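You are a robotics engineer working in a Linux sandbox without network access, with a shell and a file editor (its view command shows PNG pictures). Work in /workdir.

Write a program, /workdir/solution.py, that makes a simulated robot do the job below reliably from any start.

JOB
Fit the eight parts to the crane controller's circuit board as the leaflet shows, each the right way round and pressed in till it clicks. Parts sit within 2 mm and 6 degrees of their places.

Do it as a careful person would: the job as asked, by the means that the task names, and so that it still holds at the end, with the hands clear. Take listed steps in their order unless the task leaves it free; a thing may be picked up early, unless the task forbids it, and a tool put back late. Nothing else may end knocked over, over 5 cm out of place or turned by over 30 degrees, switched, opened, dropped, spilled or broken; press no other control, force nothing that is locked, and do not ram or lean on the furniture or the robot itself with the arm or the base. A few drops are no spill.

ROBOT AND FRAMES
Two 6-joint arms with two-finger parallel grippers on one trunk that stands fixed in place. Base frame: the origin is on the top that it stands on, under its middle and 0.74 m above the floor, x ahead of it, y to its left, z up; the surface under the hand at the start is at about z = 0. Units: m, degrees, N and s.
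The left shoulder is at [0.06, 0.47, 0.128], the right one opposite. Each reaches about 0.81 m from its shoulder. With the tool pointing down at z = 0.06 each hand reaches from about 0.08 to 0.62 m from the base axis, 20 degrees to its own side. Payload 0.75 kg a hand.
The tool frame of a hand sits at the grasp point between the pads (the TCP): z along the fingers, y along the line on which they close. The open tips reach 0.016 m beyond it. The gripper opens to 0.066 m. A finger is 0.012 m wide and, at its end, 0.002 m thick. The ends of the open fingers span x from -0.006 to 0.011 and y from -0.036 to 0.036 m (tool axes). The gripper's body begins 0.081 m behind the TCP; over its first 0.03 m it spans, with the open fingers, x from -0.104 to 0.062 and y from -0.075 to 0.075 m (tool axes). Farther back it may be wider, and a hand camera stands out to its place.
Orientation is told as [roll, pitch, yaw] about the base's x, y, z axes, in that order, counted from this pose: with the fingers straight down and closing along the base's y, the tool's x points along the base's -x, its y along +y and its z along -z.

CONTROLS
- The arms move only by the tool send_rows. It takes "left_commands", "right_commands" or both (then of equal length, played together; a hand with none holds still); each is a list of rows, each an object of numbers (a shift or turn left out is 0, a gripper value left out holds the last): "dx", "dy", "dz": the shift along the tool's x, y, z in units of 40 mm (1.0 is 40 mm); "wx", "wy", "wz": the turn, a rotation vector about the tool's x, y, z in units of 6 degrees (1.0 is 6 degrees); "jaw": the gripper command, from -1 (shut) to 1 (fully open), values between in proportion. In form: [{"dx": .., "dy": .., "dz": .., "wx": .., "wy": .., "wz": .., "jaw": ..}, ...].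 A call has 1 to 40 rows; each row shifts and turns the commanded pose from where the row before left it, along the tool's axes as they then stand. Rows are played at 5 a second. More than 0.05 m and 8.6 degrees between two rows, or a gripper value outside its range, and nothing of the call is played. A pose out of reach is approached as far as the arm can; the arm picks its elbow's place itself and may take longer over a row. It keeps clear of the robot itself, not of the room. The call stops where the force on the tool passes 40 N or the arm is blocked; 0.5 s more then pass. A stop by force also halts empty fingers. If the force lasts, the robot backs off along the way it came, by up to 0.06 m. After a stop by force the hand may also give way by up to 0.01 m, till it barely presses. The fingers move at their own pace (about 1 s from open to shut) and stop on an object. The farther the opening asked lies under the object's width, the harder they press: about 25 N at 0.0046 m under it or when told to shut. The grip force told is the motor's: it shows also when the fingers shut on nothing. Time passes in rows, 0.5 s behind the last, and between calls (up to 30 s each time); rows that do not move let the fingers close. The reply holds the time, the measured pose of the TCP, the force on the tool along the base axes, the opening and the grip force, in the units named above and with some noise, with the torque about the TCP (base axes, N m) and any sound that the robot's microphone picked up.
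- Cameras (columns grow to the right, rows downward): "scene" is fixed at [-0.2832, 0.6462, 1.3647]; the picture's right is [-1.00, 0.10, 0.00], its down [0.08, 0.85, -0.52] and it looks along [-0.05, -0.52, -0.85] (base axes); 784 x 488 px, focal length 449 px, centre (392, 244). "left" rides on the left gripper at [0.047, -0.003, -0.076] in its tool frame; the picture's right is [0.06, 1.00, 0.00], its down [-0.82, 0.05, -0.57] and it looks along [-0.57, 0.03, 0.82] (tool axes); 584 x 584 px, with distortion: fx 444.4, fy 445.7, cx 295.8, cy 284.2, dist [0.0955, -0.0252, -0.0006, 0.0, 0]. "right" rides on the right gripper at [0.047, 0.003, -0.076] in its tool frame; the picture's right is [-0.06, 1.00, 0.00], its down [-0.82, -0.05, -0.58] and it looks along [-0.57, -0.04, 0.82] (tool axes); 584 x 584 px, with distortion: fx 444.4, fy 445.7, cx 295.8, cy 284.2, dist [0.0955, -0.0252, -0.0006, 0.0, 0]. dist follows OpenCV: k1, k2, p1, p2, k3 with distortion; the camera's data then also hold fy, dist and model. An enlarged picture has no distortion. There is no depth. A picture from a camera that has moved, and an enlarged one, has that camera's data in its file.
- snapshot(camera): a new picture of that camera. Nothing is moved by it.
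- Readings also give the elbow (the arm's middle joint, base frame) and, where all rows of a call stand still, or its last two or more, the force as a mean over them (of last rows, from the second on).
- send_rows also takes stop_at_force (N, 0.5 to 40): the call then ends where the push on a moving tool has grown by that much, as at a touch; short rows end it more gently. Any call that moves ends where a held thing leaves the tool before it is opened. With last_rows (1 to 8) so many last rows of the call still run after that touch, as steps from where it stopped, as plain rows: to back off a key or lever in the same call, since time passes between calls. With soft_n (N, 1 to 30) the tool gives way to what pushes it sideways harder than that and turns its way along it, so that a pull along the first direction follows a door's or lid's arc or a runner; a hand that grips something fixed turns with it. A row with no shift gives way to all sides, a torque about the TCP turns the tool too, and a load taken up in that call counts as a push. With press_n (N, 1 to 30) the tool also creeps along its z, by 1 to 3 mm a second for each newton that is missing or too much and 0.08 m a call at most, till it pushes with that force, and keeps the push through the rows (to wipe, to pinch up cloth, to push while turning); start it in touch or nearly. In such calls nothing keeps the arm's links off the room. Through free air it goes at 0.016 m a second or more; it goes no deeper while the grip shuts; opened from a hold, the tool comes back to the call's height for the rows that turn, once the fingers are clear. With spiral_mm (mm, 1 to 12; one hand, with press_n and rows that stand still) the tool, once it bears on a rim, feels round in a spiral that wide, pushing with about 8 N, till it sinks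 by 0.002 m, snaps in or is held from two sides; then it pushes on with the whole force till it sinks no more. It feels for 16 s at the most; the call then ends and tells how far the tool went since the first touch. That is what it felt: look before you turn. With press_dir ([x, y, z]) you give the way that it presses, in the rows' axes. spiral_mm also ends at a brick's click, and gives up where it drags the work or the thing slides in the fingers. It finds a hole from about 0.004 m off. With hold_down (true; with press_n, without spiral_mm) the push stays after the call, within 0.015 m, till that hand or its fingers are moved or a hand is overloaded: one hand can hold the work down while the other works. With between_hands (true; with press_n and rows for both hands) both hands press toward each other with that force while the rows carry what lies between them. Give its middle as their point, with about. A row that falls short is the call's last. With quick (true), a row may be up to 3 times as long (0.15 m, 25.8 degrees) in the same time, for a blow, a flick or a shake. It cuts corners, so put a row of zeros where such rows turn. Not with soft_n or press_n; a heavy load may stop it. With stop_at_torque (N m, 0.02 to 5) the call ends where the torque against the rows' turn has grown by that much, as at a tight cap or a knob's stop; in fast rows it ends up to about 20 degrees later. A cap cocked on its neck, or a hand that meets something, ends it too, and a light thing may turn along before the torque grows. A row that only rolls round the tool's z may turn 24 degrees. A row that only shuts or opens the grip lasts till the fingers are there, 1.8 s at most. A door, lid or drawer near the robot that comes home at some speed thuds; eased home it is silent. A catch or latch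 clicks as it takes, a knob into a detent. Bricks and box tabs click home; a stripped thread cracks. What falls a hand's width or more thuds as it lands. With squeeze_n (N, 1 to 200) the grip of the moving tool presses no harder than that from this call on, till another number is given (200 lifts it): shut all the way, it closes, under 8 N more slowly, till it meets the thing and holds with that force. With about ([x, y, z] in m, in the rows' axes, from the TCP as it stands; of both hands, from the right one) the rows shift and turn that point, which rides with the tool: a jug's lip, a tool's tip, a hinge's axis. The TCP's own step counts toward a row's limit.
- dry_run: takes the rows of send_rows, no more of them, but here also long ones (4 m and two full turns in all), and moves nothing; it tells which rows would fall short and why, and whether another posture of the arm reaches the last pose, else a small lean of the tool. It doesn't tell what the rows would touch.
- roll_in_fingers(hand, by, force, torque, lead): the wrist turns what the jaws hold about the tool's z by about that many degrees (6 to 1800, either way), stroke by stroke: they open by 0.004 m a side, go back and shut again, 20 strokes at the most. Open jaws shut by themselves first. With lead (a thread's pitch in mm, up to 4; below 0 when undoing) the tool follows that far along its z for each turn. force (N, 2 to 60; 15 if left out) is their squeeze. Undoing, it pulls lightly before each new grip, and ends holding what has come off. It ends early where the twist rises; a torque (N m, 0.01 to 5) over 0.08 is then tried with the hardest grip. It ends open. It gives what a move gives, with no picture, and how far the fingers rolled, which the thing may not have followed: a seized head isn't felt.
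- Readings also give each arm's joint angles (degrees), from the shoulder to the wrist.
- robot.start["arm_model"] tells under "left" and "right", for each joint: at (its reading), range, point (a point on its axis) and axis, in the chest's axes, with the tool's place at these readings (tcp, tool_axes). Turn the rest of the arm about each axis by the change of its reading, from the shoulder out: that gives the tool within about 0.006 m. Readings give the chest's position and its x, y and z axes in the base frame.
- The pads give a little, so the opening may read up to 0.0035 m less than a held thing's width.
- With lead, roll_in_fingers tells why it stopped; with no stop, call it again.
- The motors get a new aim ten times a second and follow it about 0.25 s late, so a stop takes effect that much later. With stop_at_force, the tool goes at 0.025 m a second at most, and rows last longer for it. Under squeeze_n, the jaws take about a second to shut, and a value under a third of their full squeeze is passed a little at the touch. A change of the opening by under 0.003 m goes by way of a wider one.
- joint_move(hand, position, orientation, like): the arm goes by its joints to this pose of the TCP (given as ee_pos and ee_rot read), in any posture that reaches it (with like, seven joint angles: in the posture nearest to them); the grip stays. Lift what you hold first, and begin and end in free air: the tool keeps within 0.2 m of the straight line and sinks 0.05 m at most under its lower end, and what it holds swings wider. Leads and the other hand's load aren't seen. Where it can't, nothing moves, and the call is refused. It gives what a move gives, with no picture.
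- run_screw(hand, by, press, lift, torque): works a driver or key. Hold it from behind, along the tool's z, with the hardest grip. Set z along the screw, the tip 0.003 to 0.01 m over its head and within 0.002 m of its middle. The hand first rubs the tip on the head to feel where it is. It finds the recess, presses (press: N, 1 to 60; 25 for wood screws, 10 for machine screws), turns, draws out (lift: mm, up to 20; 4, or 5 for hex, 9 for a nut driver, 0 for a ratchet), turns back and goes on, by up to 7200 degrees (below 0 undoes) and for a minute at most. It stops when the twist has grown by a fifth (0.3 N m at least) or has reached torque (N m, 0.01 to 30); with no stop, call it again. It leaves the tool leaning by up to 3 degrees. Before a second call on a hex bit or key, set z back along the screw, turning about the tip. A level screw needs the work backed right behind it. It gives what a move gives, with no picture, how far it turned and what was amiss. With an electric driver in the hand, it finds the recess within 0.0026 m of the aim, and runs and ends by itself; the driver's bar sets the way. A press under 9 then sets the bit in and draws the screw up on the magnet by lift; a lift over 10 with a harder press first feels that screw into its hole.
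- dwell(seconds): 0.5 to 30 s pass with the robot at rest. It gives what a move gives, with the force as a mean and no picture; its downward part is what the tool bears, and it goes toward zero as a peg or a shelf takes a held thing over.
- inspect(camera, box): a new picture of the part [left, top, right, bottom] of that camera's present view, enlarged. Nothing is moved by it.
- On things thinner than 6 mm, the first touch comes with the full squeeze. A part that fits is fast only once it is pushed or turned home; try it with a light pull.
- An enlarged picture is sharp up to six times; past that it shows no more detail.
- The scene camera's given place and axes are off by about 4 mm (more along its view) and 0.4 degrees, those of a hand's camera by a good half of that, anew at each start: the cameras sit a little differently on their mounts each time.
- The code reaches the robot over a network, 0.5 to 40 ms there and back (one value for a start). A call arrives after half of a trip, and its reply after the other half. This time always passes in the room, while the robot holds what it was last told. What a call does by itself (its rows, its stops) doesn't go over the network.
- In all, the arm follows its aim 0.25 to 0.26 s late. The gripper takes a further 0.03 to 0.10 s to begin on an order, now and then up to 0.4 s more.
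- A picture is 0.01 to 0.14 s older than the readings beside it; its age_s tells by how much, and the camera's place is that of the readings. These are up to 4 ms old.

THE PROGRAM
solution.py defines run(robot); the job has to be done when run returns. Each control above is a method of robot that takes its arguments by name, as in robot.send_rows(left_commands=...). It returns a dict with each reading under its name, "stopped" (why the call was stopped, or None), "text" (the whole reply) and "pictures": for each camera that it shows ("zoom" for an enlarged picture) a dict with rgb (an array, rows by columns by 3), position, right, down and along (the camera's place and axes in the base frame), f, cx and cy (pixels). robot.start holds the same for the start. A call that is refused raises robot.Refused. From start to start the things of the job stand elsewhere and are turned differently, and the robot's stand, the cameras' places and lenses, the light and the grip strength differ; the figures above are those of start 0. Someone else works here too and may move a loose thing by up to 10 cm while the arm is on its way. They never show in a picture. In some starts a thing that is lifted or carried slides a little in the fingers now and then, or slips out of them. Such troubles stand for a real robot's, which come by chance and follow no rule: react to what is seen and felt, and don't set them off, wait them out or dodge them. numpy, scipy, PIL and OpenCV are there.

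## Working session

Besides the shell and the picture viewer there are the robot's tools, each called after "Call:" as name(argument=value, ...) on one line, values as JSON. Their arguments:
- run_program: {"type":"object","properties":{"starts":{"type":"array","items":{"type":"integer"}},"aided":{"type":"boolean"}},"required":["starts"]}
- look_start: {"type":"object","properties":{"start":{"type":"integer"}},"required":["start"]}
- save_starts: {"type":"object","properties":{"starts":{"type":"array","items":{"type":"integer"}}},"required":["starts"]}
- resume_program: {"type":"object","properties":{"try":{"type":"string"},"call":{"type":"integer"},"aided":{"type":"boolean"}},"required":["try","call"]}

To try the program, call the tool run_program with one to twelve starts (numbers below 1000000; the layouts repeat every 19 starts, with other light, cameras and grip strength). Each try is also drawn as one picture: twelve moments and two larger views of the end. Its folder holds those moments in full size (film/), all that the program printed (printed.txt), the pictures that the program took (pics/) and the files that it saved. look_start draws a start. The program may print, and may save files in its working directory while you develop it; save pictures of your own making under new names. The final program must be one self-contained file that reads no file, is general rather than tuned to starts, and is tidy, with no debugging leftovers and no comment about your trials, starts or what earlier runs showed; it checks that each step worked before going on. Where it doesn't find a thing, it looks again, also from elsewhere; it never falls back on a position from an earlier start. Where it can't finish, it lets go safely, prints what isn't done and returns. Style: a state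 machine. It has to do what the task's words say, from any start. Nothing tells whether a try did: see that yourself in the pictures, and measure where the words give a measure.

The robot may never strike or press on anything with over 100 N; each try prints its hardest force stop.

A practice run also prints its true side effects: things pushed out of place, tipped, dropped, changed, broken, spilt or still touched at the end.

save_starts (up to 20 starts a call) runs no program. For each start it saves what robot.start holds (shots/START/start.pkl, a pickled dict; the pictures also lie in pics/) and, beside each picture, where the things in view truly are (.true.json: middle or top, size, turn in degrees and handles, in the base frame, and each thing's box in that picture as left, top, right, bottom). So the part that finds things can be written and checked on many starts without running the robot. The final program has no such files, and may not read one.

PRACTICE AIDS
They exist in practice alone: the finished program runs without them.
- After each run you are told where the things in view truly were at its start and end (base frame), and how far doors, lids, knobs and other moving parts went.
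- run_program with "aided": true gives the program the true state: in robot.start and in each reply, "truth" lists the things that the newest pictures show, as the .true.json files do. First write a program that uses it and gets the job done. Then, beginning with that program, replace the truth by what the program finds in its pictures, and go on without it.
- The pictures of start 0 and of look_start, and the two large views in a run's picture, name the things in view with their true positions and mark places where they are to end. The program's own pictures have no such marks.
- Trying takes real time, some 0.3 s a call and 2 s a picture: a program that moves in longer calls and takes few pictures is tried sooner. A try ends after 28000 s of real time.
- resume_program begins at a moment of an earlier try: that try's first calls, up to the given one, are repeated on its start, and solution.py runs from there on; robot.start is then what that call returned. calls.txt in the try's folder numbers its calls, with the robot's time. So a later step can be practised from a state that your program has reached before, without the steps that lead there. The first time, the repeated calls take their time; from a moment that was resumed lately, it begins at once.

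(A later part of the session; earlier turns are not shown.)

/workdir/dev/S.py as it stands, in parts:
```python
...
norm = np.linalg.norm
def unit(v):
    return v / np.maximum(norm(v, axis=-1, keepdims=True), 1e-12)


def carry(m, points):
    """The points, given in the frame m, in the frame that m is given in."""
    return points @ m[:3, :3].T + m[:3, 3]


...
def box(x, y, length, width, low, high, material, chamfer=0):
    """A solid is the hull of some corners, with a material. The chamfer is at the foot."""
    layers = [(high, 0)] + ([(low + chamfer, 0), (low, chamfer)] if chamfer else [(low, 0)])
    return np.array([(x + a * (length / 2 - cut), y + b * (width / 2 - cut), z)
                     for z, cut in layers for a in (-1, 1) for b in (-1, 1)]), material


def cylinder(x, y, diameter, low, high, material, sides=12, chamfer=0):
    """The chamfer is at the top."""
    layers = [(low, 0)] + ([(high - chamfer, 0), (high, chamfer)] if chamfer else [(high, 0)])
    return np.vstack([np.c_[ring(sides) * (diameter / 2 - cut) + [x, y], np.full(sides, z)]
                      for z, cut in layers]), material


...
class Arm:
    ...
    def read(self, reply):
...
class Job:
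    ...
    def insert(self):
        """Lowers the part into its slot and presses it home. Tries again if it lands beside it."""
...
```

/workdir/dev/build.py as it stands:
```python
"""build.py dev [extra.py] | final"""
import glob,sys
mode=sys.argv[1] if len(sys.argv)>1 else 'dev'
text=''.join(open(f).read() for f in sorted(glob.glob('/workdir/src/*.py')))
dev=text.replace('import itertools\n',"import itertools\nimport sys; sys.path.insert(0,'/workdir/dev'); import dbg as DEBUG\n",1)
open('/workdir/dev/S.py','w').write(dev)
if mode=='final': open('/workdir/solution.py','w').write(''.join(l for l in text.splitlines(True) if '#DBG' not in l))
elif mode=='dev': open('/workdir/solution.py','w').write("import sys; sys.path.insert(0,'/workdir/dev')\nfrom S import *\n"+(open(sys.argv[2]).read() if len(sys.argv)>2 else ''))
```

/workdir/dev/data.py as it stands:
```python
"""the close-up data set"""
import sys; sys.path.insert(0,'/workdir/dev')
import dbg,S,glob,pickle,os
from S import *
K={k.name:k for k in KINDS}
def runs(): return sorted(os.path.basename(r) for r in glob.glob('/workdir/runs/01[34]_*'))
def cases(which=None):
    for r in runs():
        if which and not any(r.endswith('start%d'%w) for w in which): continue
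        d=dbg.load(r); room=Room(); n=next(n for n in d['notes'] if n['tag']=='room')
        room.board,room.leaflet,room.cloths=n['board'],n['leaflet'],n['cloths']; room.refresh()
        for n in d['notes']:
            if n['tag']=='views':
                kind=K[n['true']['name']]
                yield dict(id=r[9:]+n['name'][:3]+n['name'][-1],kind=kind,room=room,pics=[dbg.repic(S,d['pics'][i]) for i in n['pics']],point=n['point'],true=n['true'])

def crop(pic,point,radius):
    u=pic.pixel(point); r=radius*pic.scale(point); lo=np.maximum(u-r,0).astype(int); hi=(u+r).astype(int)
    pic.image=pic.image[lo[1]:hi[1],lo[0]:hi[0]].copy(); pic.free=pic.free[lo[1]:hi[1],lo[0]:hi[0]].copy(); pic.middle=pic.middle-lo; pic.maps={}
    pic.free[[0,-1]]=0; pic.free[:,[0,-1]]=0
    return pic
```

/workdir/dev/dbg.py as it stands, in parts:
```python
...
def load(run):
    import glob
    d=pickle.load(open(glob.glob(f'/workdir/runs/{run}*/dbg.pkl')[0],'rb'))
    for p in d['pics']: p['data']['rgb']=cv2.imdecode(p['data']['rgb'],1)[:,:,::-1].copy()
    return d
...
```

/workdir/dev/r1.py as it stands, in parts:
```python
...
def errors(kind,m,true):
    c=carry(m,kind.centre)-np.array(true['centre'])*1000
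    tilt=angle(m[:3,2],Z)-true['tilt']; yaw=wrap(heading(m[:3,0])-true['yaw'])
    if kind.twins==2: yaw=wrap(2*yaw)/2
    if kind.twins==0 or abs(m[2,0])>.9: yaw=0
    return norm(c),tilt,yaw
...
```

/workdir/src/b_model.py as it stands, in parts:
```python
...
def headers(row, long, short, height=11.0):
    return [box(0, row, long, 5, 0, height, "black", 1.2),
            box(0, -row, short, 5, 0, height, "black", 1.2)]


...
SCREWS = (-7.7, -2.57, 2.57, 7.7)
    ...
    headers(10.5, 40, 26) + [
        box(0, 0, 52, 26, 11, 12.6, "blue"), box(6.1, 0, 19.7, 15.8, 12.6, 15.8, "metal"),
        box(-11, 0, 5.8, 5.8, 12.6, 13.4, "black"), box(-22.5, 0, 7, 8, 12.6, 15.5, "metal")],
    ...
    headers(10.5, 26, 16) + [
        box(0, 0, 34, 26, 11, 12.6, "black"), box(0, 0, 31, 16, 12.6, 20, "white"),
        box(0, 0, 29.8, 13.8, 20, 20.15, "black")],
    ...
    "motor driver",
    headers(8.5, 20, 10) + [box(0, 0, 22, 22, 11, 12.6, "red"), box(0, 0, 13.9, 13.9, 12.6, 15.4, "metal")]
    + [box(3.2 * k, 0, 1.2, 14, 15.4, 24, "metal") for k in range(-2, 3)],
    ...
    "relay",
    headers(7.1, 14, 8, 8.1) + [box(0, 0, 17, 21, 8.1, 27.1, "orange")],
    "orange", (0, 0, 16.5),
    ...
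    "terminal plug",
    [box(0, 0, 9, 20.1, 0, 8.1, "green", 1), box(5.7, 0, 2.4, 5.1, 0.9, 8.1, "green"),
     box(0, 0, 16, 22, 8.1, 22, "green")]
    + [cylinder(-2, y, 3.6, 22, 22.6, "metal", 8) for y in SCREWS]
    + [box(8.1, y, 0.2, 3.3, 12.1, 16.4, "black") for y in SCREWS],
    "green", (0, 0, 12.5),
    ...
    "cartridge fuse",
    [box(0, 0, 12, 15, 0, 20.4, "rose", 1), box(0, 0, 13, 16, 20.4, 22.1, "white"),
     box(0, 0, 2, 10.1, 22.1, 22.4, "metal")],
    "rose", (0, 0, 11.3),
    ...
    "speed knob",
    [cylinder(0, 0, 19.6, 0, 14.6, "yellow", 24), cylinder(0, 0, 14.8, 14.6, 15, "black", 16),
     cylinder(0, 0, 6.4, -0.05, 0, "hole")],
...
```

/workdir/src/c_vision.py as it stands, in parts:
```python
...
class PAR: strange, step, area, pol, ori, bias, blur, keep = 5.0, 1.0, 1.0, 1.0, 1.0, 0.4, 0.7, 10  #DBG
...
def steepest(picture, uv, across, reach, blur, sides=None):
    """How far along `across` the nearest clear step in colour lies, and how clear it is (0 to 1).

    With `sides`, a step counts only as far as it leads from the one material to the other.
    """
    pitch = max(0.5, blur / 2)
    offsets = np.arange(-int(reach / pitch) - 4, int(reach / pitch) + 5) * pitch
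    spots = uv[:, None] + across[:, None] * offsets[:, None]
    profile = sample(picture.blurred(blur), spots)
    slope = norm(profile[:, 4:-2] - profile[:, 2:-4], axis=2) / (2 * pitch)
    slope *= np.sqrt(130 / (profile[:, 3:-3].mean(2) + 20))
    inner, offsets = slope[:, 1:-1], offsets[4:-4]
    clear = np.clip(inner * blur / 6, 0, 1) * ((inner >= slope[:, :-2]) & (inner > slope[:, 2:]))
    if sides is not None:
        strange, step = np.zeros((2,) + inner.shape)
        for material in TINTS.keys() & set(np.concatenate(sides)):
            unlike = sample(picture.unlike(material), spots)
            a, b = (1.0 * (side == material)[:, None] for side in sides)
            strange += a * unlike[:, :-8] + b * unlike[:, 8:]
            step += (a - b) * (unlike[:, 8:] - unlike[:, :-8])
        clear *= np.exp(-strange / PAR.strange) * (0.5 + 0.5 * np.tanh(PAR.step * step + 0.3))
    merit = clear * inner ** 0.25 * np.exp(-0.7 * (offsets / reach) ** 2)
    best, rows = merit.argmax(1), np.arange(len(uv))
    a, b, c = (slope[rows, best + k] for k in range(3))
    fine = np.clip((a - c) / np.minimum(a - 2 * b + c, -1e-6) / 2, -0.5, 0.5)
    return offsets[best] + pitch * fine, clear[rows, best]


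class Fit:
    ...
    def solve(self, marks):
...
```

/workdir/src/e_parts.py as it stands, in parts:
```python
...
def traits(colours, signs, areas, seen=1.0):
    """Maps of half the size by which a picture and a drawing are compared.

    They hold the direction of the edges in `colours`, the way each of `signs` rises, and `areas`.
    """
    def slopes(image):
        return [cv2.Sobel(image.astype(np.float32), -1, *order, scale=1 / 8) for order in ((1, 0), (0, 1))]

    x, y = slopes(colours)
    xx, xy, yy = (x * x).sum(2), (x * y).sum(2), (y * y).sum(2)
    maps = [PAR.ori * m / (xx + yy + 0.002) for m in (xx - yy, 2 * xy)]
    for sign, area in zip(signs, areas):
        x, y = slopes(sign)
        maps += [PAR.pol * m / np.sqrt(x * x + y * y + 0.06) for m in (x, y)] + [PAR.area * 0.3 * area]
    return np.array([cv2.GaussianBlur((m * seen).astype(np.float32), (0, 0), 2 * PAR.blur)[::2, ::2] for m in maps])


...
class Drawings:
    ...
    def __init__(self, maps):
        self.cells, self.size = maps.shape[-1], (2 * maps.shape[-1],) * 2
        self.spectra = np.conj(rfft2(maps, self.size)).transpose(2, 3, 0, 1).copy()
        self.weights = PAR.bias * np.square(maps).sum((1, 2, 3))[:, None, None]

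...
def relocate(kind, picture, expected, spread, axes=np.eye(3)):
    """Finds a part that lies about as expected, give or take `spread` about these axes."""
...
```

```bash
cd /workdir && cat dev/r1.py dev/r2.py dev/rr.sh dev/s1.py dev/t4.py dev/x_data.py; ls /tmp/*.pkl; du -sh runs; df -h /workdir | tail -1
```

```text
"""recognise over the data set: r1.py part nparts nviews [filter] [PAR settings]"""
import os; os.environ['OMP_NUM_THREADS']=os.environ['OPENBLAS_NUM_THREADS']='1'
import sys,time; sys.path.insert(0,'/workdir/dev')
from data import *
cv2.setNumThreads(1)
def errors(kind,m,true):
    c=carry(m,kind.centre)-np.array(true['centre'])*1000
    tilt=angle(m[:3,2],Z)-true['tilt']; yaw=wrap(heading(m[:3,0])-true['yaw'])
    if kind.twins==2: yaw=wrap(2*yaw)/2
    if kind.twins==0 or abs(m[2,0])>.9: yaw=0
    return norm(c),tilt,yaw
def right(kind,m,true):
    e=errors(kind,m,true); return e[0]<12 and abs(e[1])<8 and abs(e[2])<10
if __name__=='__main__':
    part,parts,nv=map(int,sys.argv[1:4]); filt=sys.argv[4] if len(sys.argv)>4 else 'True'
    for a in sys.argv[5:]: exec('PAR.'+a)
    out=[]
    for i,c in enumerate(cases([19+k for k in range(19) if k%parts==part])):
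        kind=c['kind']; id=c['id']; tilt=c['true']['tilt']
        if not eval(filt) or len(c['pics'])<2: continue
        outlines_of(kind); dbg.tried.clear(); t=time.time()
        s=recognise(kind,c['pics'][:nv],c['point'],c['room'])
        ok=right(kind,s.pose,c['true']); ranks=[j for j,x in enumerate(dbg.tried) if right(kind,x[0][1],c['true'])]
        print(id,'ok ' if ok else 'BAD','tilt',tilt,'err',np.round(errors(kind,s.pose,c['true']),1),'merit %.0f lead %.0f q %.2f'%(s.merit,s.lead,s.quality),ranks,'%.1fs'%(time.time()-t),flush=True)
        out.append(dict(id=id,pose=s.pose,ok=ok,tried=[(x[0],x[1],x[2],x[3],[x[4].seen_in(k) for k in range(len(x[4].pictures))],right(kind,x[0][1],c['true'])) for x in dbg.tried]))
    pickle.dump(out,open('/tmp/r1_%d.pkl'%part,'wb'))
"""per-view fits from the recognised poses -> /tmp/views.pkl"""
import sys; sys.path.insert(0,'/workdir/dev')
from data import *
from r1 import errors
R={o['id']:o for k in (0,1) for o in pickle.load(open('/tmp/r1_%d.pkl'%k,'rb'))}
out={}
for c in cases():
    kind=c['kind']
    if c['id'] not in R: continue
    m=R[c['id']]['pose']; e=errors(kind,m,c['true'])
    if abs(e[2])>170: m=m@pose(spin(180*Z)); e=errors(kind,m,c['true'])
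    if e[0]>12 or abs(e[1])>8: continue
    res=[]
    for k,p in enumerate(c['pics']):
        s=relocate(kind,p,m,(2,2,3,5,5,5)); res.append((s.pose,s.quality,s.merit))
    out[c['id']]=res
pickle.dump(out,open('/tmp/views.pkl','wb'))
#!/bin/bash
# rr.sh nviews filter settings...
cd /workdir; python dev/build.py lib
(timeout 560 python dev/r1.py 0 2 "$@" > /tmp/a0.txt 2>&1 & timeout 560 python dev/r1.py 1 2 "$@" > /tmp/a1.txt 2>&1; wait); cat /tmp/a0.txt /tmp/a1.txt > /tmp/a.txt; grep -c ok /tmp/a.txt; grep -v ok /tmp/a.txt
grep ok /tmp/a.txt | awk '{for(i=1;i<=NF;i++) if($i=="lead" && $(i+1)<15 || $i=="q" && $(i+1)<.5) {print; break}}'
import sys; sys.path.insert(0,'/workdir/dev')
import dbg,time,glob
from S import *
import S
K={k.name:k for k in KINDS}
ims=[]
for run in sys.argv[1:]:
    d=dbg.load(run)
    B=[n for n in d['notes'] if n['tag']=='board'][12]['pose']; B=pose(spin(heading(B[:3,0])*Z),[*B[:2,3],BOARD_HEIGHT])
    room=Room(); room.board=B; room.refresh()
    P=[d['pics'][n['pic']] for n in d['notes'] if n['tag']=='survey'][:8]
    for side in('left','right'):
        g=white_balance([dbg.repic(S,dict(p,gains=1.)) for p in P if p['side']==side])
        for p in P:
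            if p['side']==side: p['gains']=g
    views=[dbg.repic(S,p) for p in P]
    truth={}
    for p in P:
        for t in p['truth'] or []: truth[(t['name'],tuple(t['centre']))]=t
    off=B[:3,3]-np.array([t for t in truth.values() if t['name'].startswith('controller')][0]['centre'])*1000; off[2]=0
    room.leaflet=find_leaflet(views,B); L=[t for t in truth.values() if 'leaflet' in t['name']][0]
    print(run,'leaflet',None if room.leaflet is None else ((carry(room.leaflet,96.5*X)-off-np.array(L['centre'])*1000)[:2],round(heading(room.leaflet[:3,0])-L['yaw']-90,1)),end=' ')
    room.cloths=find_cloths(views,room); room.refresh(); t0=time.time(); things=find_things(views,room); print(round(time.time()-t0,1))
    T=[t for t in truth.values() if t['name'] in K]; out=[]
    for th in things[:14]:
        e=[norm((np.array(t['centre'])*1000+off-th.point)[:2]) for t in T]; t=T[np.argmin(e)]
        out.append('%s %.2f '%(th.kind.colour,th.merit)+(('%.0f'%min(e) if K[t['name']] is th.kind else '!%s %.0f'%(K[t['name']].colour,min(e))) if min(e)<20 else 'FALSE'))
    print('   ',' | '.join(out))
    sh,me,grid,vw=dbg.maps; im=np.dstack([sh[1],me[1]*4,vw/5]); im=(np.clip(im,0,1)*255).astype(np.uint8); im=cv2.resize(im,None,fx=2,fy=2)
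    for th in things[:14]: cv2.putText(im,th.kind.colour[:3],(int((th.point[0]+20)/1.25),int((th.point[1]+480)/1.25)),0,.4,(255,255,255))
    ims.append(im)
cv2.imwrite('/tmp/o.png',np.hstack(ims))
import sys; sys.path.insert(0,'/workdir/dev')
import pickle,time,dbg,json,glob
from S import *
K={k.name:k for k in KINDS}; rng=np.random.default_rng(int(sys.argv[1]) if len(sys.argv)>1 else 0)
class R: pass
for s in range(19):
    r=R(); r.start=pickle.load(open(f'shots/{s}/start.pkl','rb')); arms=[Arm(r,h) for h in('left','right')]
    th={}
    for f in glob.glob(f'shots/{s}/pics/*.true.json'):
        d=json.load(open(f))
        for t in (d if isinstance(d,list) else d['things']): th[(t['name'],tuple(t['centre']))]=t
    room=Room()
    for t in th.values():
        c=np.array(t['centre'])*1000
        if t['name'].startswith('controller'): room.board=pose(spin(-90*Z),[c[0],c[1],BOARD_HEIGHT])
        elif 'leaflet' in t['name']: room.leaflet=pose(spin((t['yaw']+90)*Z),c*[1,1,0])@shift(-96.5*X)
        elif 'corners' in t:
            foot=np.array(t['corners'])[:,:2]*1000; top=foot+unit(foot.mean(0)-foot)*45
            room.cloths.append(np.vstack([np.c_[xy,np.full(4,z)] for xy,z in((foot,0),(foot,25),(top,135))]))
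        elif t['name'] in K:
            k=K[t['name']]; rests=[x for x in outlines_of(k).rests if abs(angle(x[2],Z)-t['tilt'])<5] or [spin(t['tilt']*X)]
            rot=spin(t['yaw']*Z)@rests[rng.integers(len(rests))]; m=pose(rot,c-rot@k.centre); m[2,3]+=t['foot_top_z'][0]*1000-carry(m,k.hull)[:,2].min()
            room.things.append(Thing(k,c,1,m))
    room.refresh(); out=[]; t0=time.time()
    for slot in room.slots:
        g=next((x for x in room.things if x.kind is slot.kind),None)
        if g is not None:
            txt=slot.kind.name[:3]+'%d:'%angle(g.pose[:3,2],Z)
            for n in range(5):
                p=choose_plan(room,arms,g,slot)
                if p is None: txt+='NONE'; break
                if p.fits: txt+=p.arm.side[0].upper(); break
                txt+='%s%d(%d>%d)'%(p.arm.side[0],angle(p.resting[:3,2],Z),angle((p.start@p.grasp)[:3,2],-Z),angle((p.goal@p.grasp)[:3,2],-Z)); g.settle(p.resting)
            out.append(txt); room.things.remove(g)
        slot.filled=True; room.refresh()
    print(s,' '.join(out),'%.0fs'%(time.time()-t0),flush=True)


def run(robot):
    robot = DEBUG.begin(robot)
    try:
        job = Job(robot)
        state = job.start
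        while state != job.take_stock:
            state = state()
        DEBUG.note("room", board=job.room.board, leaflet=job.room.leaflet, cloths=job.room.cloths, errors=[a.errors for a in job.arms])
        known = {}
        def update():
            for p in DEBUG.pics:
                for t in p["truth"] or []:
                    if any(k.name == t["name"] for k in KINDS):
                        key = t["name"]
                        if key.startswith("motor") and key in known and norm(np.subtract(known[key]["centre"], t["centre"])) > .015:
                            if key + "2" not in known or norm(np.subtract(known[key + "2"]["centre"], t["centre"])) < norm(np.subtract(known[key]["centre"], t["centre"])):
                                key += "2"
                        known[key] = t
        update()
        DEBUG.say(list(known))
        rng = np.random.default_rng(int(job.room.board[0, 3] * 1000))
        def kind_of(name):
            return next(k for k in KINDS if k.name[:5] == name[:5])
        job.room.things = [Thing(kind_of(n), np.array(t["centre"]) * 1000) for n, t in known.items()]
        for name in sorted(known, key=lambda n: known[n]["centre"][1]):
            bearings, first = [], len(DEBUG.pics)
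            point = np.array(known[name]["centre"]) * 1000 + np.r_[rng.normal(0, 5, 2), 0]
            arms = job.arms_for(point)
            for k in range(3):
                try:
                    arm = job.go_look(arms, point, None, (15, 5, 25, -10), (170, 200, 150) if k < 2 else (125, 140, 170), bearings)
                except Trouble as e:
                    DEBUG.say("TROUBLE", e)
                    arm = job.active
                if arm is None:
                    break
                arms = [arm]
                p = arm.close_up(point, kind_of(name).radius + 28)
                bearings.append(heading(p.camera[:3, 2]))
            update()
            DEBUG.note("views", name=name, pics=list(range(first, len(DEBUG.pics))), point=point, true=known[name])
    finally:
        DEBUG.save()
/tmp/r1_0.pkl
/tmp/r1_1.pkl
/tmp/r1_13.pkl
/tmp/sets.pkl
/tmp/views.pkl
629M	runs
/dev/vda        252G  2.4G   79G   3% /
```

```bash
cd /workdir && cp -r src /tmp/src_1514 && python - <<'E'
import re
p='src/b_model.py'; s=open(p).read()
s=s.replace('box(0, 0, 52, 26, 11, 12.6, "blue")','box(0, 0, 51.7, 25.8, 11, 12.6, "blue")')
s=s.replace('box(0, 0, 34, 26, 11, 12.6, "black")','box(0, 0, 33.7, 25.8, 11, 12.6, "black")')
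s=s.replace('box(0, 0, 22, 22, 11, 12.6, "red")','box(0, 0, 21.8, 21.8, 11, 12.6, "red")')
s=s.replace('[box(0, 0, 17, 21, 8.1, 27.1, "orange")]','[box(0, 0, 16.6, 20.6, 8.3, 26.9, "orange")]').replace('headers(7.1, 14, 8, 8.1)','headers(7.1, 14, 8, 8.3)')
s=s.replace('''[box(0, 0, 9, 20.1, 0, 8.1, "green", 1), box(5.7, 0, 2.4, 5.1, 0.9, 8.1, "green"),
     box(0, 0, 16, 22, 8.1, 22, "green")]
    + [cylinder(-2, y, 3.6, 22, 22.6, "metal", 8) for y in SCREWS]
    + [box(8.1, y, 0.2, 3.3, 12.1, 16.4, "black") for y in SCREWS],''','''[box(0, 0, 8.8, 19.8, 0, 8.2, "green", 1), box(5.6, 0, 2.4, 5, 0.9, 8.2, "green"),
     box(0, 0, 15.7, 21.6, 8.2, 21.8, "green")]
    + [cylinder(-2, y, 3.6, 21.8, 22.5, "metal", 8) for y in SCREWS]
    + [box(7.95, y, 0.2, 3.3, 12.1, 16.4, "black") for y in SCREWS],''')
s=s.replace('''[box(0, 0, 12, 15, 0, 20.4, "rose", 1), box(0, 0, 13, 16, 20.4, 22.1, "white"),
     box(0, 0, 2, 10.1, 22.1, 22.4, "metal")],''','''[box(0, 0, 11.7, 14.7, 0.1, 20.3, "rose", 1), box(0, 0, 12.8, 15.7, 20.3, 22, "white"),
     box(0, 0, 2, 10, 22, 22.3, "metal")],''')
s=s.replace('cylinder(0, 0, 19.6, 0, 14.6, "yellow", 24)','cylinder(0, 0, 19.9, 0, 14.6, "yellow", 24)')
open(p,'w').write(s)
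p='src/c_vision.py'; s=open(p).read()
s=re.sub(r'class PAR:.*\n','',s)
s=s.replace('np.exp(-strange / PAR.strange) * (0.5 + 0.5 * np.tanh(PAR.step * step + 0.3))','np.exp(-strange / 5) * (0.5 + 0.5 * np.tanh(step + 0.3))')
open(p,'w').write(s)
p='src/e_parts.py'; s=open(p).read()
s=s.replace('PAR.ori * m','m').replace('PAR.pol * m','m').replace('PAR.area * 0.3','0.3').replace('2 * PAR.blur','1.4').replace('PAR.bias','0.4')
open(p,'w').write(s)
E
grep -n PAR src/*; python dev/build.py lib
cat > dev/r4.py <<'E'
"""depth bias of single views"""
import os; os.environ['OMP_NUM_THREADS']=os.environ['OPENBLAS_NUM_THREADS']='1'
import sys; sys.path.insert(0,'/workdir/dev')
from data import *
from r1 import errors
cv2.setNumThreads(1)
R={o['id']:o for k in (0,1) for o in pickle.load(open('/tmp/r1_%d.pkl'%k,'rb'))}
out={}
for c in cases(range(19,33)):
    kind=c['kind']
    if c['id'] not in R or len(c['pics'])<3: continue
    m=R[c['id']]['pose']; e=errors(kind,m,c['true'])
    if e[0]>12 or abs(e[1])>8 or abs(e[2])>20: continue
    S3=[relocate(kind,p,m,(2,2,3,8,8,8)) for p in c['pics']]
    C=np.array([carry(s.pose,kind.centre) for s in S3]); E=np.array([p.camera[:3,3] for p in c['pics']]); r=unit(C-E)
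    A=np.eye(3)-r[:,:,None]*r[:,None]; x=np.linalg.solve(A.sum(0),(A@E[...,None]).sum(0))[:,0]
    out.setdefault(kind.name,[]).append([(((C-x)*r).sum(1)/norm(C-E,axis=1)*100).mean(),C[:,2].mean()-c['true']['centre'][2]*1000,x[2]-c['true']['centre'][2]*1000,np.mean([s.quality for s in S3])])
for k,v in out.items(): print(k,len(v),np.median(v,0),np.std(v,0))
E
timeout 560 python dev/r4.py > /tmp/r4.txt 2>&1 &
sleep 1; echo started
```

```text
started
```

```bash
cd /workdir && cat start0/pics/000_scene.true.json 2>/dev/null | head -c 1500; ls start0/pics; grep -v -e '-- ' -e push runs/012_start2/log.txt | cut -c1-200 | sed 's/array//g; s/np.float64//g; s/  */ /g' | sed -n 1,140p
```

```text
000_left.json
000_left.png
000_right.json
000_right.png
000_scene.json
000_scene.png
[15 28s] right 7 [-0. 0.1 -0.31 -4.7 -0.74 -0.84 -0.18 0.08 -0. -0. 0. -0.08 0.08 0.16 0.2 ] [0.94 0.94 0.92] [252.42 -92.96 24.6 ]
[28 51s] left 5 [-0.15 -0.13 0.4 -1.84 1.82 1.11 0.08 0.17 0. 0.15 -1.78 0.83 -0.11 0.01 -0.02] [1.01 1.01 1.01] [236.56 -83.44 24.6 ]
[45 72s] candidates orange [ 312. -222.] 0.64 green [ 332. -305.] 0.49 black [ 78. 142.] 0.42 rose [350. 0.] 0.39 blue [138. 48.] 0.32 rose [195. 205.] 0.32 rose [242. 162.] 0.20 yellow [ 102. -240
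[49 79s] seen [('relay', -113, 12, 0.25), ('speed ', 342, 180, 0.8)] (([ 104., -231., 8.]), -134, 0, 'low 0.9') TRUE ('speed ', ([ 103., -230., 8.]), 166.0, 0)
[53 88s] seen [('termin', 477, 105, 0.7)] (([ 332., -305., 24.]), -136, 0, 'low 13.1') TRUE ('termin', ([ 330., -308., 25.]), -136.0, 0)
[57 95s] seen [('relay', 562, 28, 0.74)] (([ 309., -222., 25.]), 121, 0, 'low 11.1') TRUE ('relay', ([ 310., -224., 27.]), 121.0, 0)
[59 98s] seen [('relay', 511, 24, 0.76)] (([ 310., -222., 25.]), 121, 0, 'low 11.1') TRUE ('relay', ([ 310., -224., 27.]), 121.0, 0)
[63 105s] seen [('proces', 727, 332, 0.63)] (([150., 53., 22.]), 15, 0, 'low 13.9') TRUE ('proces', ([154., 52., 22.]), 14.0, 0)
[67 114s] seen [('motor ', -86, 5, 0.25), ('cartri', 418, 162, 0.73)] (([351., -3., 25.]), -49, 1, 'low 13.4') TRUE ('cartri', ([354., -7., 25.]), -50.0, 0)
[72 127s] seen [('displa', 212, 56, 0.48)] (([ 84., 147., 7.]), -59, 180, 'low -2.4') TRUE ('displa', ([ 89., 147., 10.]), -61.0, 180)
[76 136s] seen [('motor ', 502, 77, 0.73)] (([190., 200., 13.]), -3, 0, 'low 0.9') TRUE ('motor ', ([195., 198., 12.]), -4.0, 0)
[80 142s] seen [('motor ', 346, 44, 0.67)] (([241., 153., 25.]), 154, 0, 'low 13.0') TRUE ('motor ', ([245., 152., 26.]), 153.0, 0)
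[80 142s] plan processor module left fits width 26 41 slant 0 0
[82 147s] relocated 0.54 [-0.06 -0.42 0.12 0.92 0.09 -0.28]
[85 151s] reach [0.8 1.35 1.39] [ 1.6 -1.3 3.1]
[87 154s] reach [ 1.32 -0.79 -0.92] [ 0.3 -1.5 3.3]
[88 155s] gripped 25.40 26
[90 157s] held 0.49 316 [-0.57 -0.03 -0.18 0.26 0.2 -0.1 ]
[92 162s] hover [-0.11 0.28 0.31 -2.57 -0.34 -2.1 ]
[93 162s] held 0.42 312 [-0.18 -0.58 0.06 -0.02 0.01 0.06]
[93 162s] board 0.65 716 [ 0.04 0.07 0. -0.11 -0.31 0.04]
[101 172s] dipped [-0.22 -0.05 -0.06 -0.19 0.19 3.66] [ 1.1 -3.5 8.3] None
[107 176s] held 0.42 312 [-0.18 0.29 -0.13 0.1 0.02 -0.19]
[107 176s] board 0.63 661 [ 0.06 0.1 0.02 -0.3 -0.36 0.09]
[107 176s] pressed True [-0.45 -0.34 0.01 0.08 -0.26 -1.39]
[111 179s] board 0.68 1260 [-0.01 -0.04 0.05 -0.15 -0.63 0.05]
[111 179s] checked 0.49 [-0.18 -0.71 0.08 0.18 -0.27 -1.26] True ('proces', ([212., -31., 33.]), -90.0, 0)
[111 179s] plan display module left down at [241. 75. 32.] rest 120 width 34 49 slant 0 54
[113 185s] relocated 0.69 [-0.14 0.25 -1.83 0.55 0.1 -0.92]
[117 190s] reach [0.86 0.49 0.04] [-0.6 -0.5 2.9]
[118 191s] gripped 32.70 34
[120 193s] held 0.59 176 [ 0.34 5.3 -0.4 -0.72 0.22 -1.11]
[123 203s] down [-0.25 -0.62 0.16 3.4 -0.74 3.44] [-1.6 2.3 7.6]
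[130 212s] seen [('displa', 780, 115, 0.65)] (([238., 71., 26.]), 120, 120, 'low 13.2') TRUE ('displa', ([241., 68., 26.]), 120.0, 124)
[130 212s] plan display module right down at [196. 88. 22.] rest 0 width 34 49 slant 23 54
[133 226s] relocated 0.60 [ 1.76 -2.81 0.39 -0.69 -1.3 -2.03]
[136 230s] reach [-0.78 0.59 -0.89] [-3.2 -9.2 2. ]
[137 231s] gripped 33.00 34
[139 232s] held 0.62 214 [-0.43 5.19 -0.49 -0.11 0.02 0.58]
[142 240s] down [ 0.14 -0.32 0.24 1.68 -0.42 3.69] [ -7.5 -11.8 6.7]
[150 254s] seen [('displa', 539, 17, 0.51)] (([203., 84., 23.]), 59, 0, 'low 12.9') TRUE ('displa', ([207., 83., 24.]), 59.0, 0)
[152 258s] seen [('displa', 549, 10, 0.54)] (([203., 85., 24.]), 59, 1, 'low 13.4') TRUE ('displa', ([207., 83., 24.]), 59.0, 0)
[154 267s] seen [('displa', 544, 20, 0.54)] (([204., 84., 25.]), 59, 1, 'low 14.4') TRUE ('displa', ([207., 83., 24.]), 59.0, 0)
[154 267s] plan display module left fits width 30 45 slant 1 0
[156 276s] relocated 0.53 [-0.39 -0.34 0.12 -0.86 0.51 -0.43]
[159 281s] reach [-1.14 1.74 2.52] [ 0.6 -1.4 3.7]
[161 283s] reach [-0.45 0.68 -0.91] [-0.4 -1.2 3.7]
[162 284s] gripped 29.80 30
[164 286s] held 0.61 291 [-0.39 0.63 0. -0.06 0.23 0.88]
[166 294s] hover [-0.33 0.12 -0.08 -1.21 -0.47 -0.57]
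[167 294s] held 0.44 285 [-0.78 5.92 -0.19 2.32 0.02 0.1 ]
[167 294s] board 0.73 285 [ 0.02 0.07 0.07 0.09 0.18 -0.28]
[173 302s] dipped [-0.2 -0.13 -0.06 0.69 -0.18 4.95] [ 3.4 -6.5 12.2] None
[183 308s] held 0.43 276 [-0.08 6.22 0.19 1.25 0.28 -0.65]
[183 308s] board 0.73 265 [ 0.04 0.01 0.02 0.38 -0.15 -0.14]
[183 308s] pressed False [-2.59 5.08 -0.73 2.07 -6. 4.42]
[185 310s] held 0.50 278 [ 0.19 0.11 0.09 0.08 -0.06 -0.06]
[185 310s] board 0.74 287 [ 0. -0.01 0.03 0.29 0.06 0.09]
[193 320s] dipped [-0.36 0.38 0.09 -1.09 -0.38 2.35] [ 0.5 -2. 8.6] None
[200 325s] held 0.45 279 [-0.25 -0.4 -0.18 -0.25 -0.13 0.26]
[200 325s] board 0.69 268 [ 0.11 0.16 -0.08 0.56 -0.14 0.03]
[200 325s] pressed True [-0.66 -0.59 0.52 -0.74 -0.34 -2.21]
[204 329s] board 0.68 273 [ 0.04 -0.02 -0.15 0.67 0.03 0.1 ]
[204 329s] checked 0.49 [-0.89 -3.02 0.47 -0.08 -0.04 -1.01] True ('displa', ([266., -31., 36.]), -91.0, 6)
[204 329s] plan motor driver left down at [189. 93. 14.] rest 0 width 14 29 slant 0 0
[206 336s] relocated 0.78 [ 0.15 0.65 -0.11 -0.48 -0.35 -0.88]
[211 343s] reach [-0.48 -0.74 2.47] [ 1.5 -0.1 3.7]
[213 346s] reach [-0.11 0.4 -0.04] [ 0.1 -0.5 3.2]
[214 346s] gripped 13.10 14
[216 348s] held 0.75 204 [ 0.28 -0.14 -0.03 -0.66 -0.07 0.66]
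[218 355s] down [-0.26 -0.01 -0.16 0.09 0.31 1.87] [-0.3 -1.3 12.7]
[226 364s] seen [('motor ', 546, 59, 0.79)] (([188., 97., 25.]), -180, 0, 'low 13.5') TRUE ('motor ', ([192., 95., 26.]), 180.0, 0)
[226 364s] plan motor driver right fits width 14 29 slant 0 0
[229 375s] relocated 0.63 [-0.62 -0.8 0.09 0.51 -0.34 -0.4 ]
[231 378s] reach [ 0.55 -1.85 9.27] [ 4.5 15.5 -1.6]
[233 380s] reach [-0.53 -0.27 0.61] [ 5.5 20.1 -0.9]
[234 381s] gripped 12.80 14
[236 382s] held 0.65 201 [ 0.21 -0.1 0.72 -0.63 0.18 1.39]
[240 389s] hover [ 0.07 0.2 1.16 -1.88 -0.11 -0.76]
[241 389s] held 0.48 192 [-0.52 1.3 -0.33 1.59 0.31 -1.7 ]
[241 389s] board 0.60 521 [ 0.04 0.04 -0.14 -0.12 -0.28 -0.07]
[249 400s] dipped [-0.07 0.08 0.38 1.22 0.74 4.25] [ 1.2 1.5 12.3] None
[254 403s] held 0.53 192 [-0.04 -1.02 0.36 -1.26 0.02 1.07]
[254 403s] board 0.54 462 [-0. 0.08 -0.07 0.09 0.05 0.04]
[254 403s] pressed True [ 1.33 0.04 -0.05 -0.04 1.2 -2.93]
[258 407s] board 0.60 856 [ 0.09 -0.01 -0.06 0.24 0.1 -0.11]
[258 407s] checked 0.60 [ 1.22 -0.09 0.37 0.1 0.65 -1.75] True ('motor ', ([267., -85., 37.]), -90.0, 0)
[258 407s] plan motor driver left fits width 14 29 slant 0 0
[261 413s] relocated 0.79 [-1.03 1.03 -0.03 0.28 1.97 -0.43]
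[263 416s] reach [0.79 0.89 1.2 ] [-0.5 -1.4 3.3]
[265 419s] reach [ 1.35 0.15 -0.18] [ 1.2 -1.6 3.4]
[266 420s] gripped 13.00 14
[268 421s] held 0.75 353 [-0.01 0.35 0.12 0.41 0.15 -0.1 ]
[276 438s] hover [ 0.47 0.44 0.23 -1.39 0.79 -8.69]
[277 438s] held 0.69 322 [ 0.33 1.01 0.08 0.54 -0.2 -0.57]
[277 438s] board 0.60 441 [-0.04 -0.15 0.08 0.33 -0.43 0.19]
[285 449s] dipped [ 0.66 0.2 0.14 -0.88 1.19 -1.26] [ 3.1 -13.7 7.1] None
[288 450s] held 0.61 326 [-0.25 2.35 -0.1 0.81 0.07 -0.82]
[288 450s] board 0.61 377 [ 0.04 -0.03 -0.15 -0.41 -0.15 0.06]
[288 450s] pressed True [-0.04 -2.37 0.47 0.83 0.06 -0.47]
[292 455s] board 0.63 636 [ 0.03 -0.14 -0.15 -0.13 -0.25 -0.18]
[292 455s] checked 0.64 [ 0.01 -1.54 0.8 -0.18 0.04 -1.75] True ('motor ', ([212., -85., 37.]), -90.0, 0)
[292 455s] plan relay right fits width 21 36 slant 0 0
[295 464s] relocated 0.72 [-2.28 -1.63 1.08 -0.89 1.6 -5.17]
[297 466s] reach [ 0.5 -1.69 -2.26] [1.6 0. 3. ]
[299 469s] reach [0.32 0.57 1. ] [0.3 0.2 3.5]
[300 470s] gripped 20.10 21
[302 471s] held 0.78 86 [-1.04 1.03 -0.46 0.46 0.5 -1. ]
[304 479s] hover [-0.06 0.13 -0.01 0.25 1.34 1.8 ]
[305 479s] held 0.64 81 [-0.14 -1.64 0.52 0.41 0.21 -1.65]
[305 479s] board 0.60 505 [-0.15 0.14 -0.13 0.57 -0.84 0.12]
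[311 487s] dipped [ 0.23 -0.15 0.1 0.24 0.16 1.55] [-0.3 -0.8 8.1] None
[316 490s] held 0.61 82 [ 0.14 -0.88 -0.35 -0.1 0.01 -0.39]
[316 490s] board 0.62 412 [-0.06 0.12 -0.17 0.55 -0.28 -0.01]
[316 490s] pressed True [-0.51 -0.07 0.39 0.25 -0.04 -3.32]
[320 494s] board 0.63 689 [-0.09 -0.06 -0.08 0.51 -0.25 0.02]
[320 494s] checked 0.73 [ 0.2 0.97 -0.01 -0.05 0.16 -2.5 ] True ('relay', ([ 266., -123., 39.]), -90.0, 1)
[320 494s] plan terminal plug right fits width 15.40 30.40 slant 0 0
[322 497s] relocated 0.05 [-0.26 -0.09 0.88 -5.08 6.05 -1.02]
[322 497s] TROUBLE the terminal plug is not where it was
[327 504s] seen [None] None TRUE ('termin', ([ 256., -264., 25.]), -130.0, 0)
[333 512s] candidates green [ 255. -262.] 0.46 black [ 162. -420.] 0.14 black [ 405. -498.] 0.09 black [ 202. -178.] 0.05 green [ 232. -170.] 0.05 green [ 282. -148.] 0.05 black [ 362. -335.] 0.05 gre
[337 518s] seen [('termin', 428, 126, 0.67)] (([ 256., -262., 24.]), -130, 0, 'low 13.0') TRUE ('termin', ([ 256., -264., 25.]), -130.0, 0)
[337 518s] plan terminal plug right fits width 15.40 30.40 slant 0 0
[339 524s] relocated 0.51 [ 0.05 -0.22 -0.13 0.59 0.14 -0.24]
[341 527s] reach [-0.14 0.3 -0.33] [1.5 0.6 2.2]
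[342 528s] gripped 15.10 15.40
[344 529s] held 0.59 151 [ 1.28 -0.28 -0.28 -0.55 0.33 1.14]
[346 533s] hover [ 0.11 0.2 0.12 -1.24 2.49 -0.01]
[347 533s] held 0.51 150 [-0.36 0.37 -0.2 0.55 0.17 -0.58]
[347 533s] board 0.49 419 [ 0.07 -0.01 -0.18 0.66 0.32 0.18]
[355 544s] dipped [ 0.06 0.05 0.29 -0.64 -0.54 2.96] [-0.2 -0.2 8.4] None
[360 546s] held 0.57 149 [-0. 0.66 0.26 0.74 0.14 -1.16]
[360 546s] board 0.55 259 [ 0.05 0.04 -0.03 0.8 0.64 0.19]
[360 546s] pressed True [ 0.27 0.5 0.26 -0.84 0.45 -1.18]
[364 551s] board 0.44 551 [-0.15 -0.34 -0.02 1.2 0.49 -1.11]
[364 551s] checked 0.60 [-1.48 2.33 0.25 -1.64 -0.1 0.61] True ('termin', ([ 266., -157., 36.]), -89.0, 0)
[364 551s] plan cartridge fuse right fits width 12 27 slant 1 0
[366 553s] relocated 0.73 [-0.14 -0.26 -0.78 0.56 0.54 -2.49]
[371 560s] reach [ 0.94 1.32 -0.81] [1.4 1.7 3.2]
```

```bash
cd /workdir && cat > /tmp/pp.py <<'E'
import glob,pickle,numpy as np
P=[]
for r in sorted(glob.glob('/workdir/runs/01[34]_*')):
    d=pickle.load(open(r+'/dbg.pkl','rb'))
    for n in d['notes']:
        if n['tag']=='views': P.append((int(r.split('start')[1])%19,n['name'][:5],*(np.array(n['true']['centre'])*1000).round(),n['true']['tilt']))
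    mv=d['moves']; q=np.array([m['q'] for m in mv]); print(r[-2:],q.min(0).round(),q.max(0).round(),[m['r']['stopped'] for m in mv if m['r']['stopped']])
A=np.array([p[2:5] for p in P]); print(A.min(0),A.max(0))
dist=np.minimum(np.hypot(A[:,0]-60,A[:,1]-470),np.hypot(A[:,0]-60,A[:,1]+470))
for k in np.argsort(dist)[:10]: print(P[k],round(dist[k]))
for k in np.argsort(-dist)[:5]: print(P[k],round(dist[k]))
for k in np.argsort(A[:,0])[:8]: print(P[k],round(dist[k]))
print([p for p in P if p[5]>10])
E
timeout 200 python /tmp/pp.py | sed 's/np.float64//g'; grep -n -A3 -B12 "fell short" runs/012_start13/log.txt | head -60 | cut -c1-200
```

```text
19 [  24.  -39.   22.  -30.   33. -162.] [ 96.  51. 143.  12. 112. 150.] []
20 [  22.  -46.   45.  -21.   33. -157.] [104.  45. 155.  36. 111. 141.] []
21 [   8.  -53.   27.  -29.   40. -168.] [ 90.  49. 137.  31. 113. 145.] []
22 [  23.  -40.   28.  -27.   42. -152.] [ 91.  52. 154.  29. 117. 162.] []
23 [  26.  -45.   41.  -31.   38. -155.] [114.  46. 149.  31. 114. 156.] []
24 [  17.  -43.   46.  -35.   32. -160.] [ 93.  50. 159.  18. 114. 155.] []
25 [   4.  -47.   14.  -25.   42. -163.] [ 88.  58. 155.  28. 111. 169.] []
27 [  23.  -44.   53.  -15.   43. -169.] [105.  35. 149.  33. 111. 155.] []
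28 [   7.  -40.   21.  -24.   44. -155.] [ 93.  52. 158.  28. 107. 162.] []
26 [  26.  -40.   18.  -31.   37. -147.] [114.  55. 156.  25. 119. 170.] []
29 [  24.  -45.   51.  -21.   42. -139.] [117.  43. 156.  32. 113. 153.] []
30 [  19.  -43.   41.  -36.   43. -163.] [122.  49. 156.  27. 114. 140.] []
31 [  22.  -39.   25.  -33.   38. -145.] [108.  52. 148.  15. 118. 160.] []
32 [  19.  -41.   24.  -20.   36. -152.] [ 82.  51. 150.  29. 115. 158.] []
33 [  25.  -40.   24.  -32.   41. -152.] [ 85.  59. 158.  19. 114. 151.] []
34 [  25.  -40.   17.  -16.   39. -161.] [ 96.  55. 138.  30. 115. 161.] []
35 [  25.  -43.   44.  -15.   35. -163.] [ 84.  40. 153.  27. 113. 149.] []
36 [  23.  -40.   15.  -32.   42. -153.] [ 85.  56. 140.  32. 117. 165.] []
37 [  26.  -41.   17.  -17.   32. -162.] [ 99.  61. 147.  26. 113. 155.] []
[  26. -364.    6.] [467. 267.  27.]
(7, 'relay', (116.0), (-353.0), (14.0), 0) 130
(12, 'relay', (163.0), (-364.0), (14.0), 0) 148
(4, 'relay', (97.0), (-314.0), (14.0), 0) 160
(6, 'relay', (182.0), (-363.0), (9.0), 90) 162
(8, 'speed', (105.0), (-313.0), (8.0), 0) 163
(10, 'relay', (194.0), (-349.0), (14.0), 0) 181
(3, 'speed', (194.0), (-334.0), (8.0), 0) 191
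(9, 'cartr', (167.0), (-309.0), (6.0), 89) 193
(14, 'relay', (132.0), (-282.0), (14.0), 0) 201
(13, 'relay', (192.0), (-303.0), (14.0), 0) 213
(9, 'proce', (413.0), (-17.0), (22.0), 0) 574
(0, 'speed', (464.0), (-70.0), (8.0), 180) 569
(0, 'displ', (395.0), (-12.0), (24.0), 0) 567
(3, 'motor', (400.0), (18.0), (26.0), 0) 566
(14, 'displ', (464.0), (75.0), (18.0), 135) 565
(4, 'speed', (26.0), (-160.0), (8.0), 0) 312
(10, 'cartr', (27.0), (-193.0), (11.0), 0) 279
(1, 'displ', (28.0), (221.0), (10.0), 0) 251
(11, 'termi', (34.0), (-179.0), (11.0), 0) 292
(8, 'relay', (37.0), (116.0), (9.0), 90) 355
(15, 'motor', (59.0), (168.0), (11.0), 109) 302
(7, 'speed', (62.0), (-251.0), (8.0), 0) 219
(15, 'proce', (79.0), (89.0), (22.0), 0) 381
[(0, 'relay', (139.0), (-167.0), (9.0), 90), (0, 'speed', (464.0), (-70.0), (8.0), 180), (0, 'motor', (391.0), (252.0), (12.0), 180), (1, 'speed', (337.0), (-77.0), (10.0), 90), (1, 'proce', (360.0), (0.0), (8.0), 180), (2, 'displ', (89.0), (147.0), (10.0), 180), (3, 'motor', (467.0), (-122.0), (11.0), 109), (6, 'relay', (182.0), (-363.0), (9.0), 90), (8, 'relay', (37.0), (116.0), (9.0), 90), (8, 'displ', (128.0), (251.0), (10.0), 180), (9, 'cartr', (167.0), (-309.0), (6.0), 89), (9, 'displ', (145.0), (-117.0), (17.0), 101), (7, 'motor', (359.0), (17.0), (11.0), 109), (7, 'motor', (353.0), (198.0), (11.0), 109), (7, 'displ', (192.0), (227.0), (10.0), 180), (10, 'displ', (306.0), (255.0), (10.0), 180), (11, 'speed', (220.0), (-320.0), (8.0), 180), (12, 'motor', (359.0), (119.0), (12.0), 180), (14, 'displ', (464.0), (75.0), (18.0), 135), (14, 'proce', (161.0), (128.0), (13.0), 90), (14, 'motor', (207.0), (267.0), (11.0), 109), (15, 'motor', (59.0), (168.0), (11.0), 109), (16, 'motor', (266.0), (259.0), (11.0), 109), (17, 'proce', (435.0), (55.0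), (14.0), 40), (17, 'motor', (132.0), (162.0), (12.0), 180), (18, 'proce', (429.0), (-89.0), (14.0), 40), (18, 'motor', (458.0), (79.0), (11.0), 109)]
142-[256 474s] seen [None] None TRUE ('motor ', array([264., 258.,  12.]), 119.0, 0)
143-[256 474s] -- take_stock
144-[256 474s] -- examine
145-[260 480s] seen [('displa', 114, 26, 0.44)] (array([472., 151.,   7.]), -1, 1, 'low -2.9') TRUE ('displa', array([470., 151.,  10.]), 0.0, 0)
146-[262 486s] seen [('displa', -659, 35, 0.21)] (array([497., 154., -21.]), -6, 180, 'low -31.3') TRUE ('displa', array([470., 151.,  10.]), 0.0, 0)
147-[264 497s] seen [('displa', -439, 31, 0.26)] (array([474., 149.,  28.]), 161, 104, 'low 11.1') TRUE ('displa', array([470., 151.,  10.]), 0.0, 0)
148-[264 497s] -- take_stock
149-[264 497s] -- search
150-[264 497s] -- survey
151-[281 524s] candidates black [ 98. 365.] 0.13 black [ 25. 365.] 0.12 green [330. -95.] 0.09 green [330. -58.] 0.09 green [318.  42.] 0.07 green [325. -10.] 0.07 green [292. -10.] 0.07 green [ 285. 
152-[281 524s] -- take_stock
153-[281 524s] -- examine
154:[283 532s] TROUBLE the left arm fell short
155-[283 532s] -- recover
156-[284 534s] -- take_stock
157-[284 534s] -- examine
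158:[285 535s] TROUBLE the left arm fell short
159-[285 535s] -- recover
160-[285 535s] -- take_stock
161-[285 535s] -- examine
162:[286 536s] TROUBLE the left arm fell short
163-[286 536s] -- recover
164-[286 536s] -- take_stock
165-[286 536s] -- examine
166:[287 536s] TROUBLE the left arm fell short
167-[287 536s] -- recover
168-[287 536s] -- take_stock
169-[287 536s] -- examine
170:[288 537s] TROUBLE the left arm fell short
171-[288 537s] -- recover
172-[288 537s] -- take_stock
173-[288 537s] -- examine
174:[289 538s] TROUBLE the left arm fell short
175-[289 538s] -- recover
176-[289 538s] -- take_stock
177-[289 538s] -- examine
178:[290 539s] TROUBLE the left arm fell short
179-[290 539s] -- recover
180-[290 539s] -- take_stock
181-[290 539s] -- examine
182:[291 539s] TROUBLE the left arm fell short
183-[291 539s] -- recover
184-[291 539s] -- take_stock
185-[291 539s] -- examine
186:[292 540s] TROUBLE the left arm fell short
187-[292 540s] -- recover
188-[292 540s] -- give_up
189-[292 540s] -- finish
```

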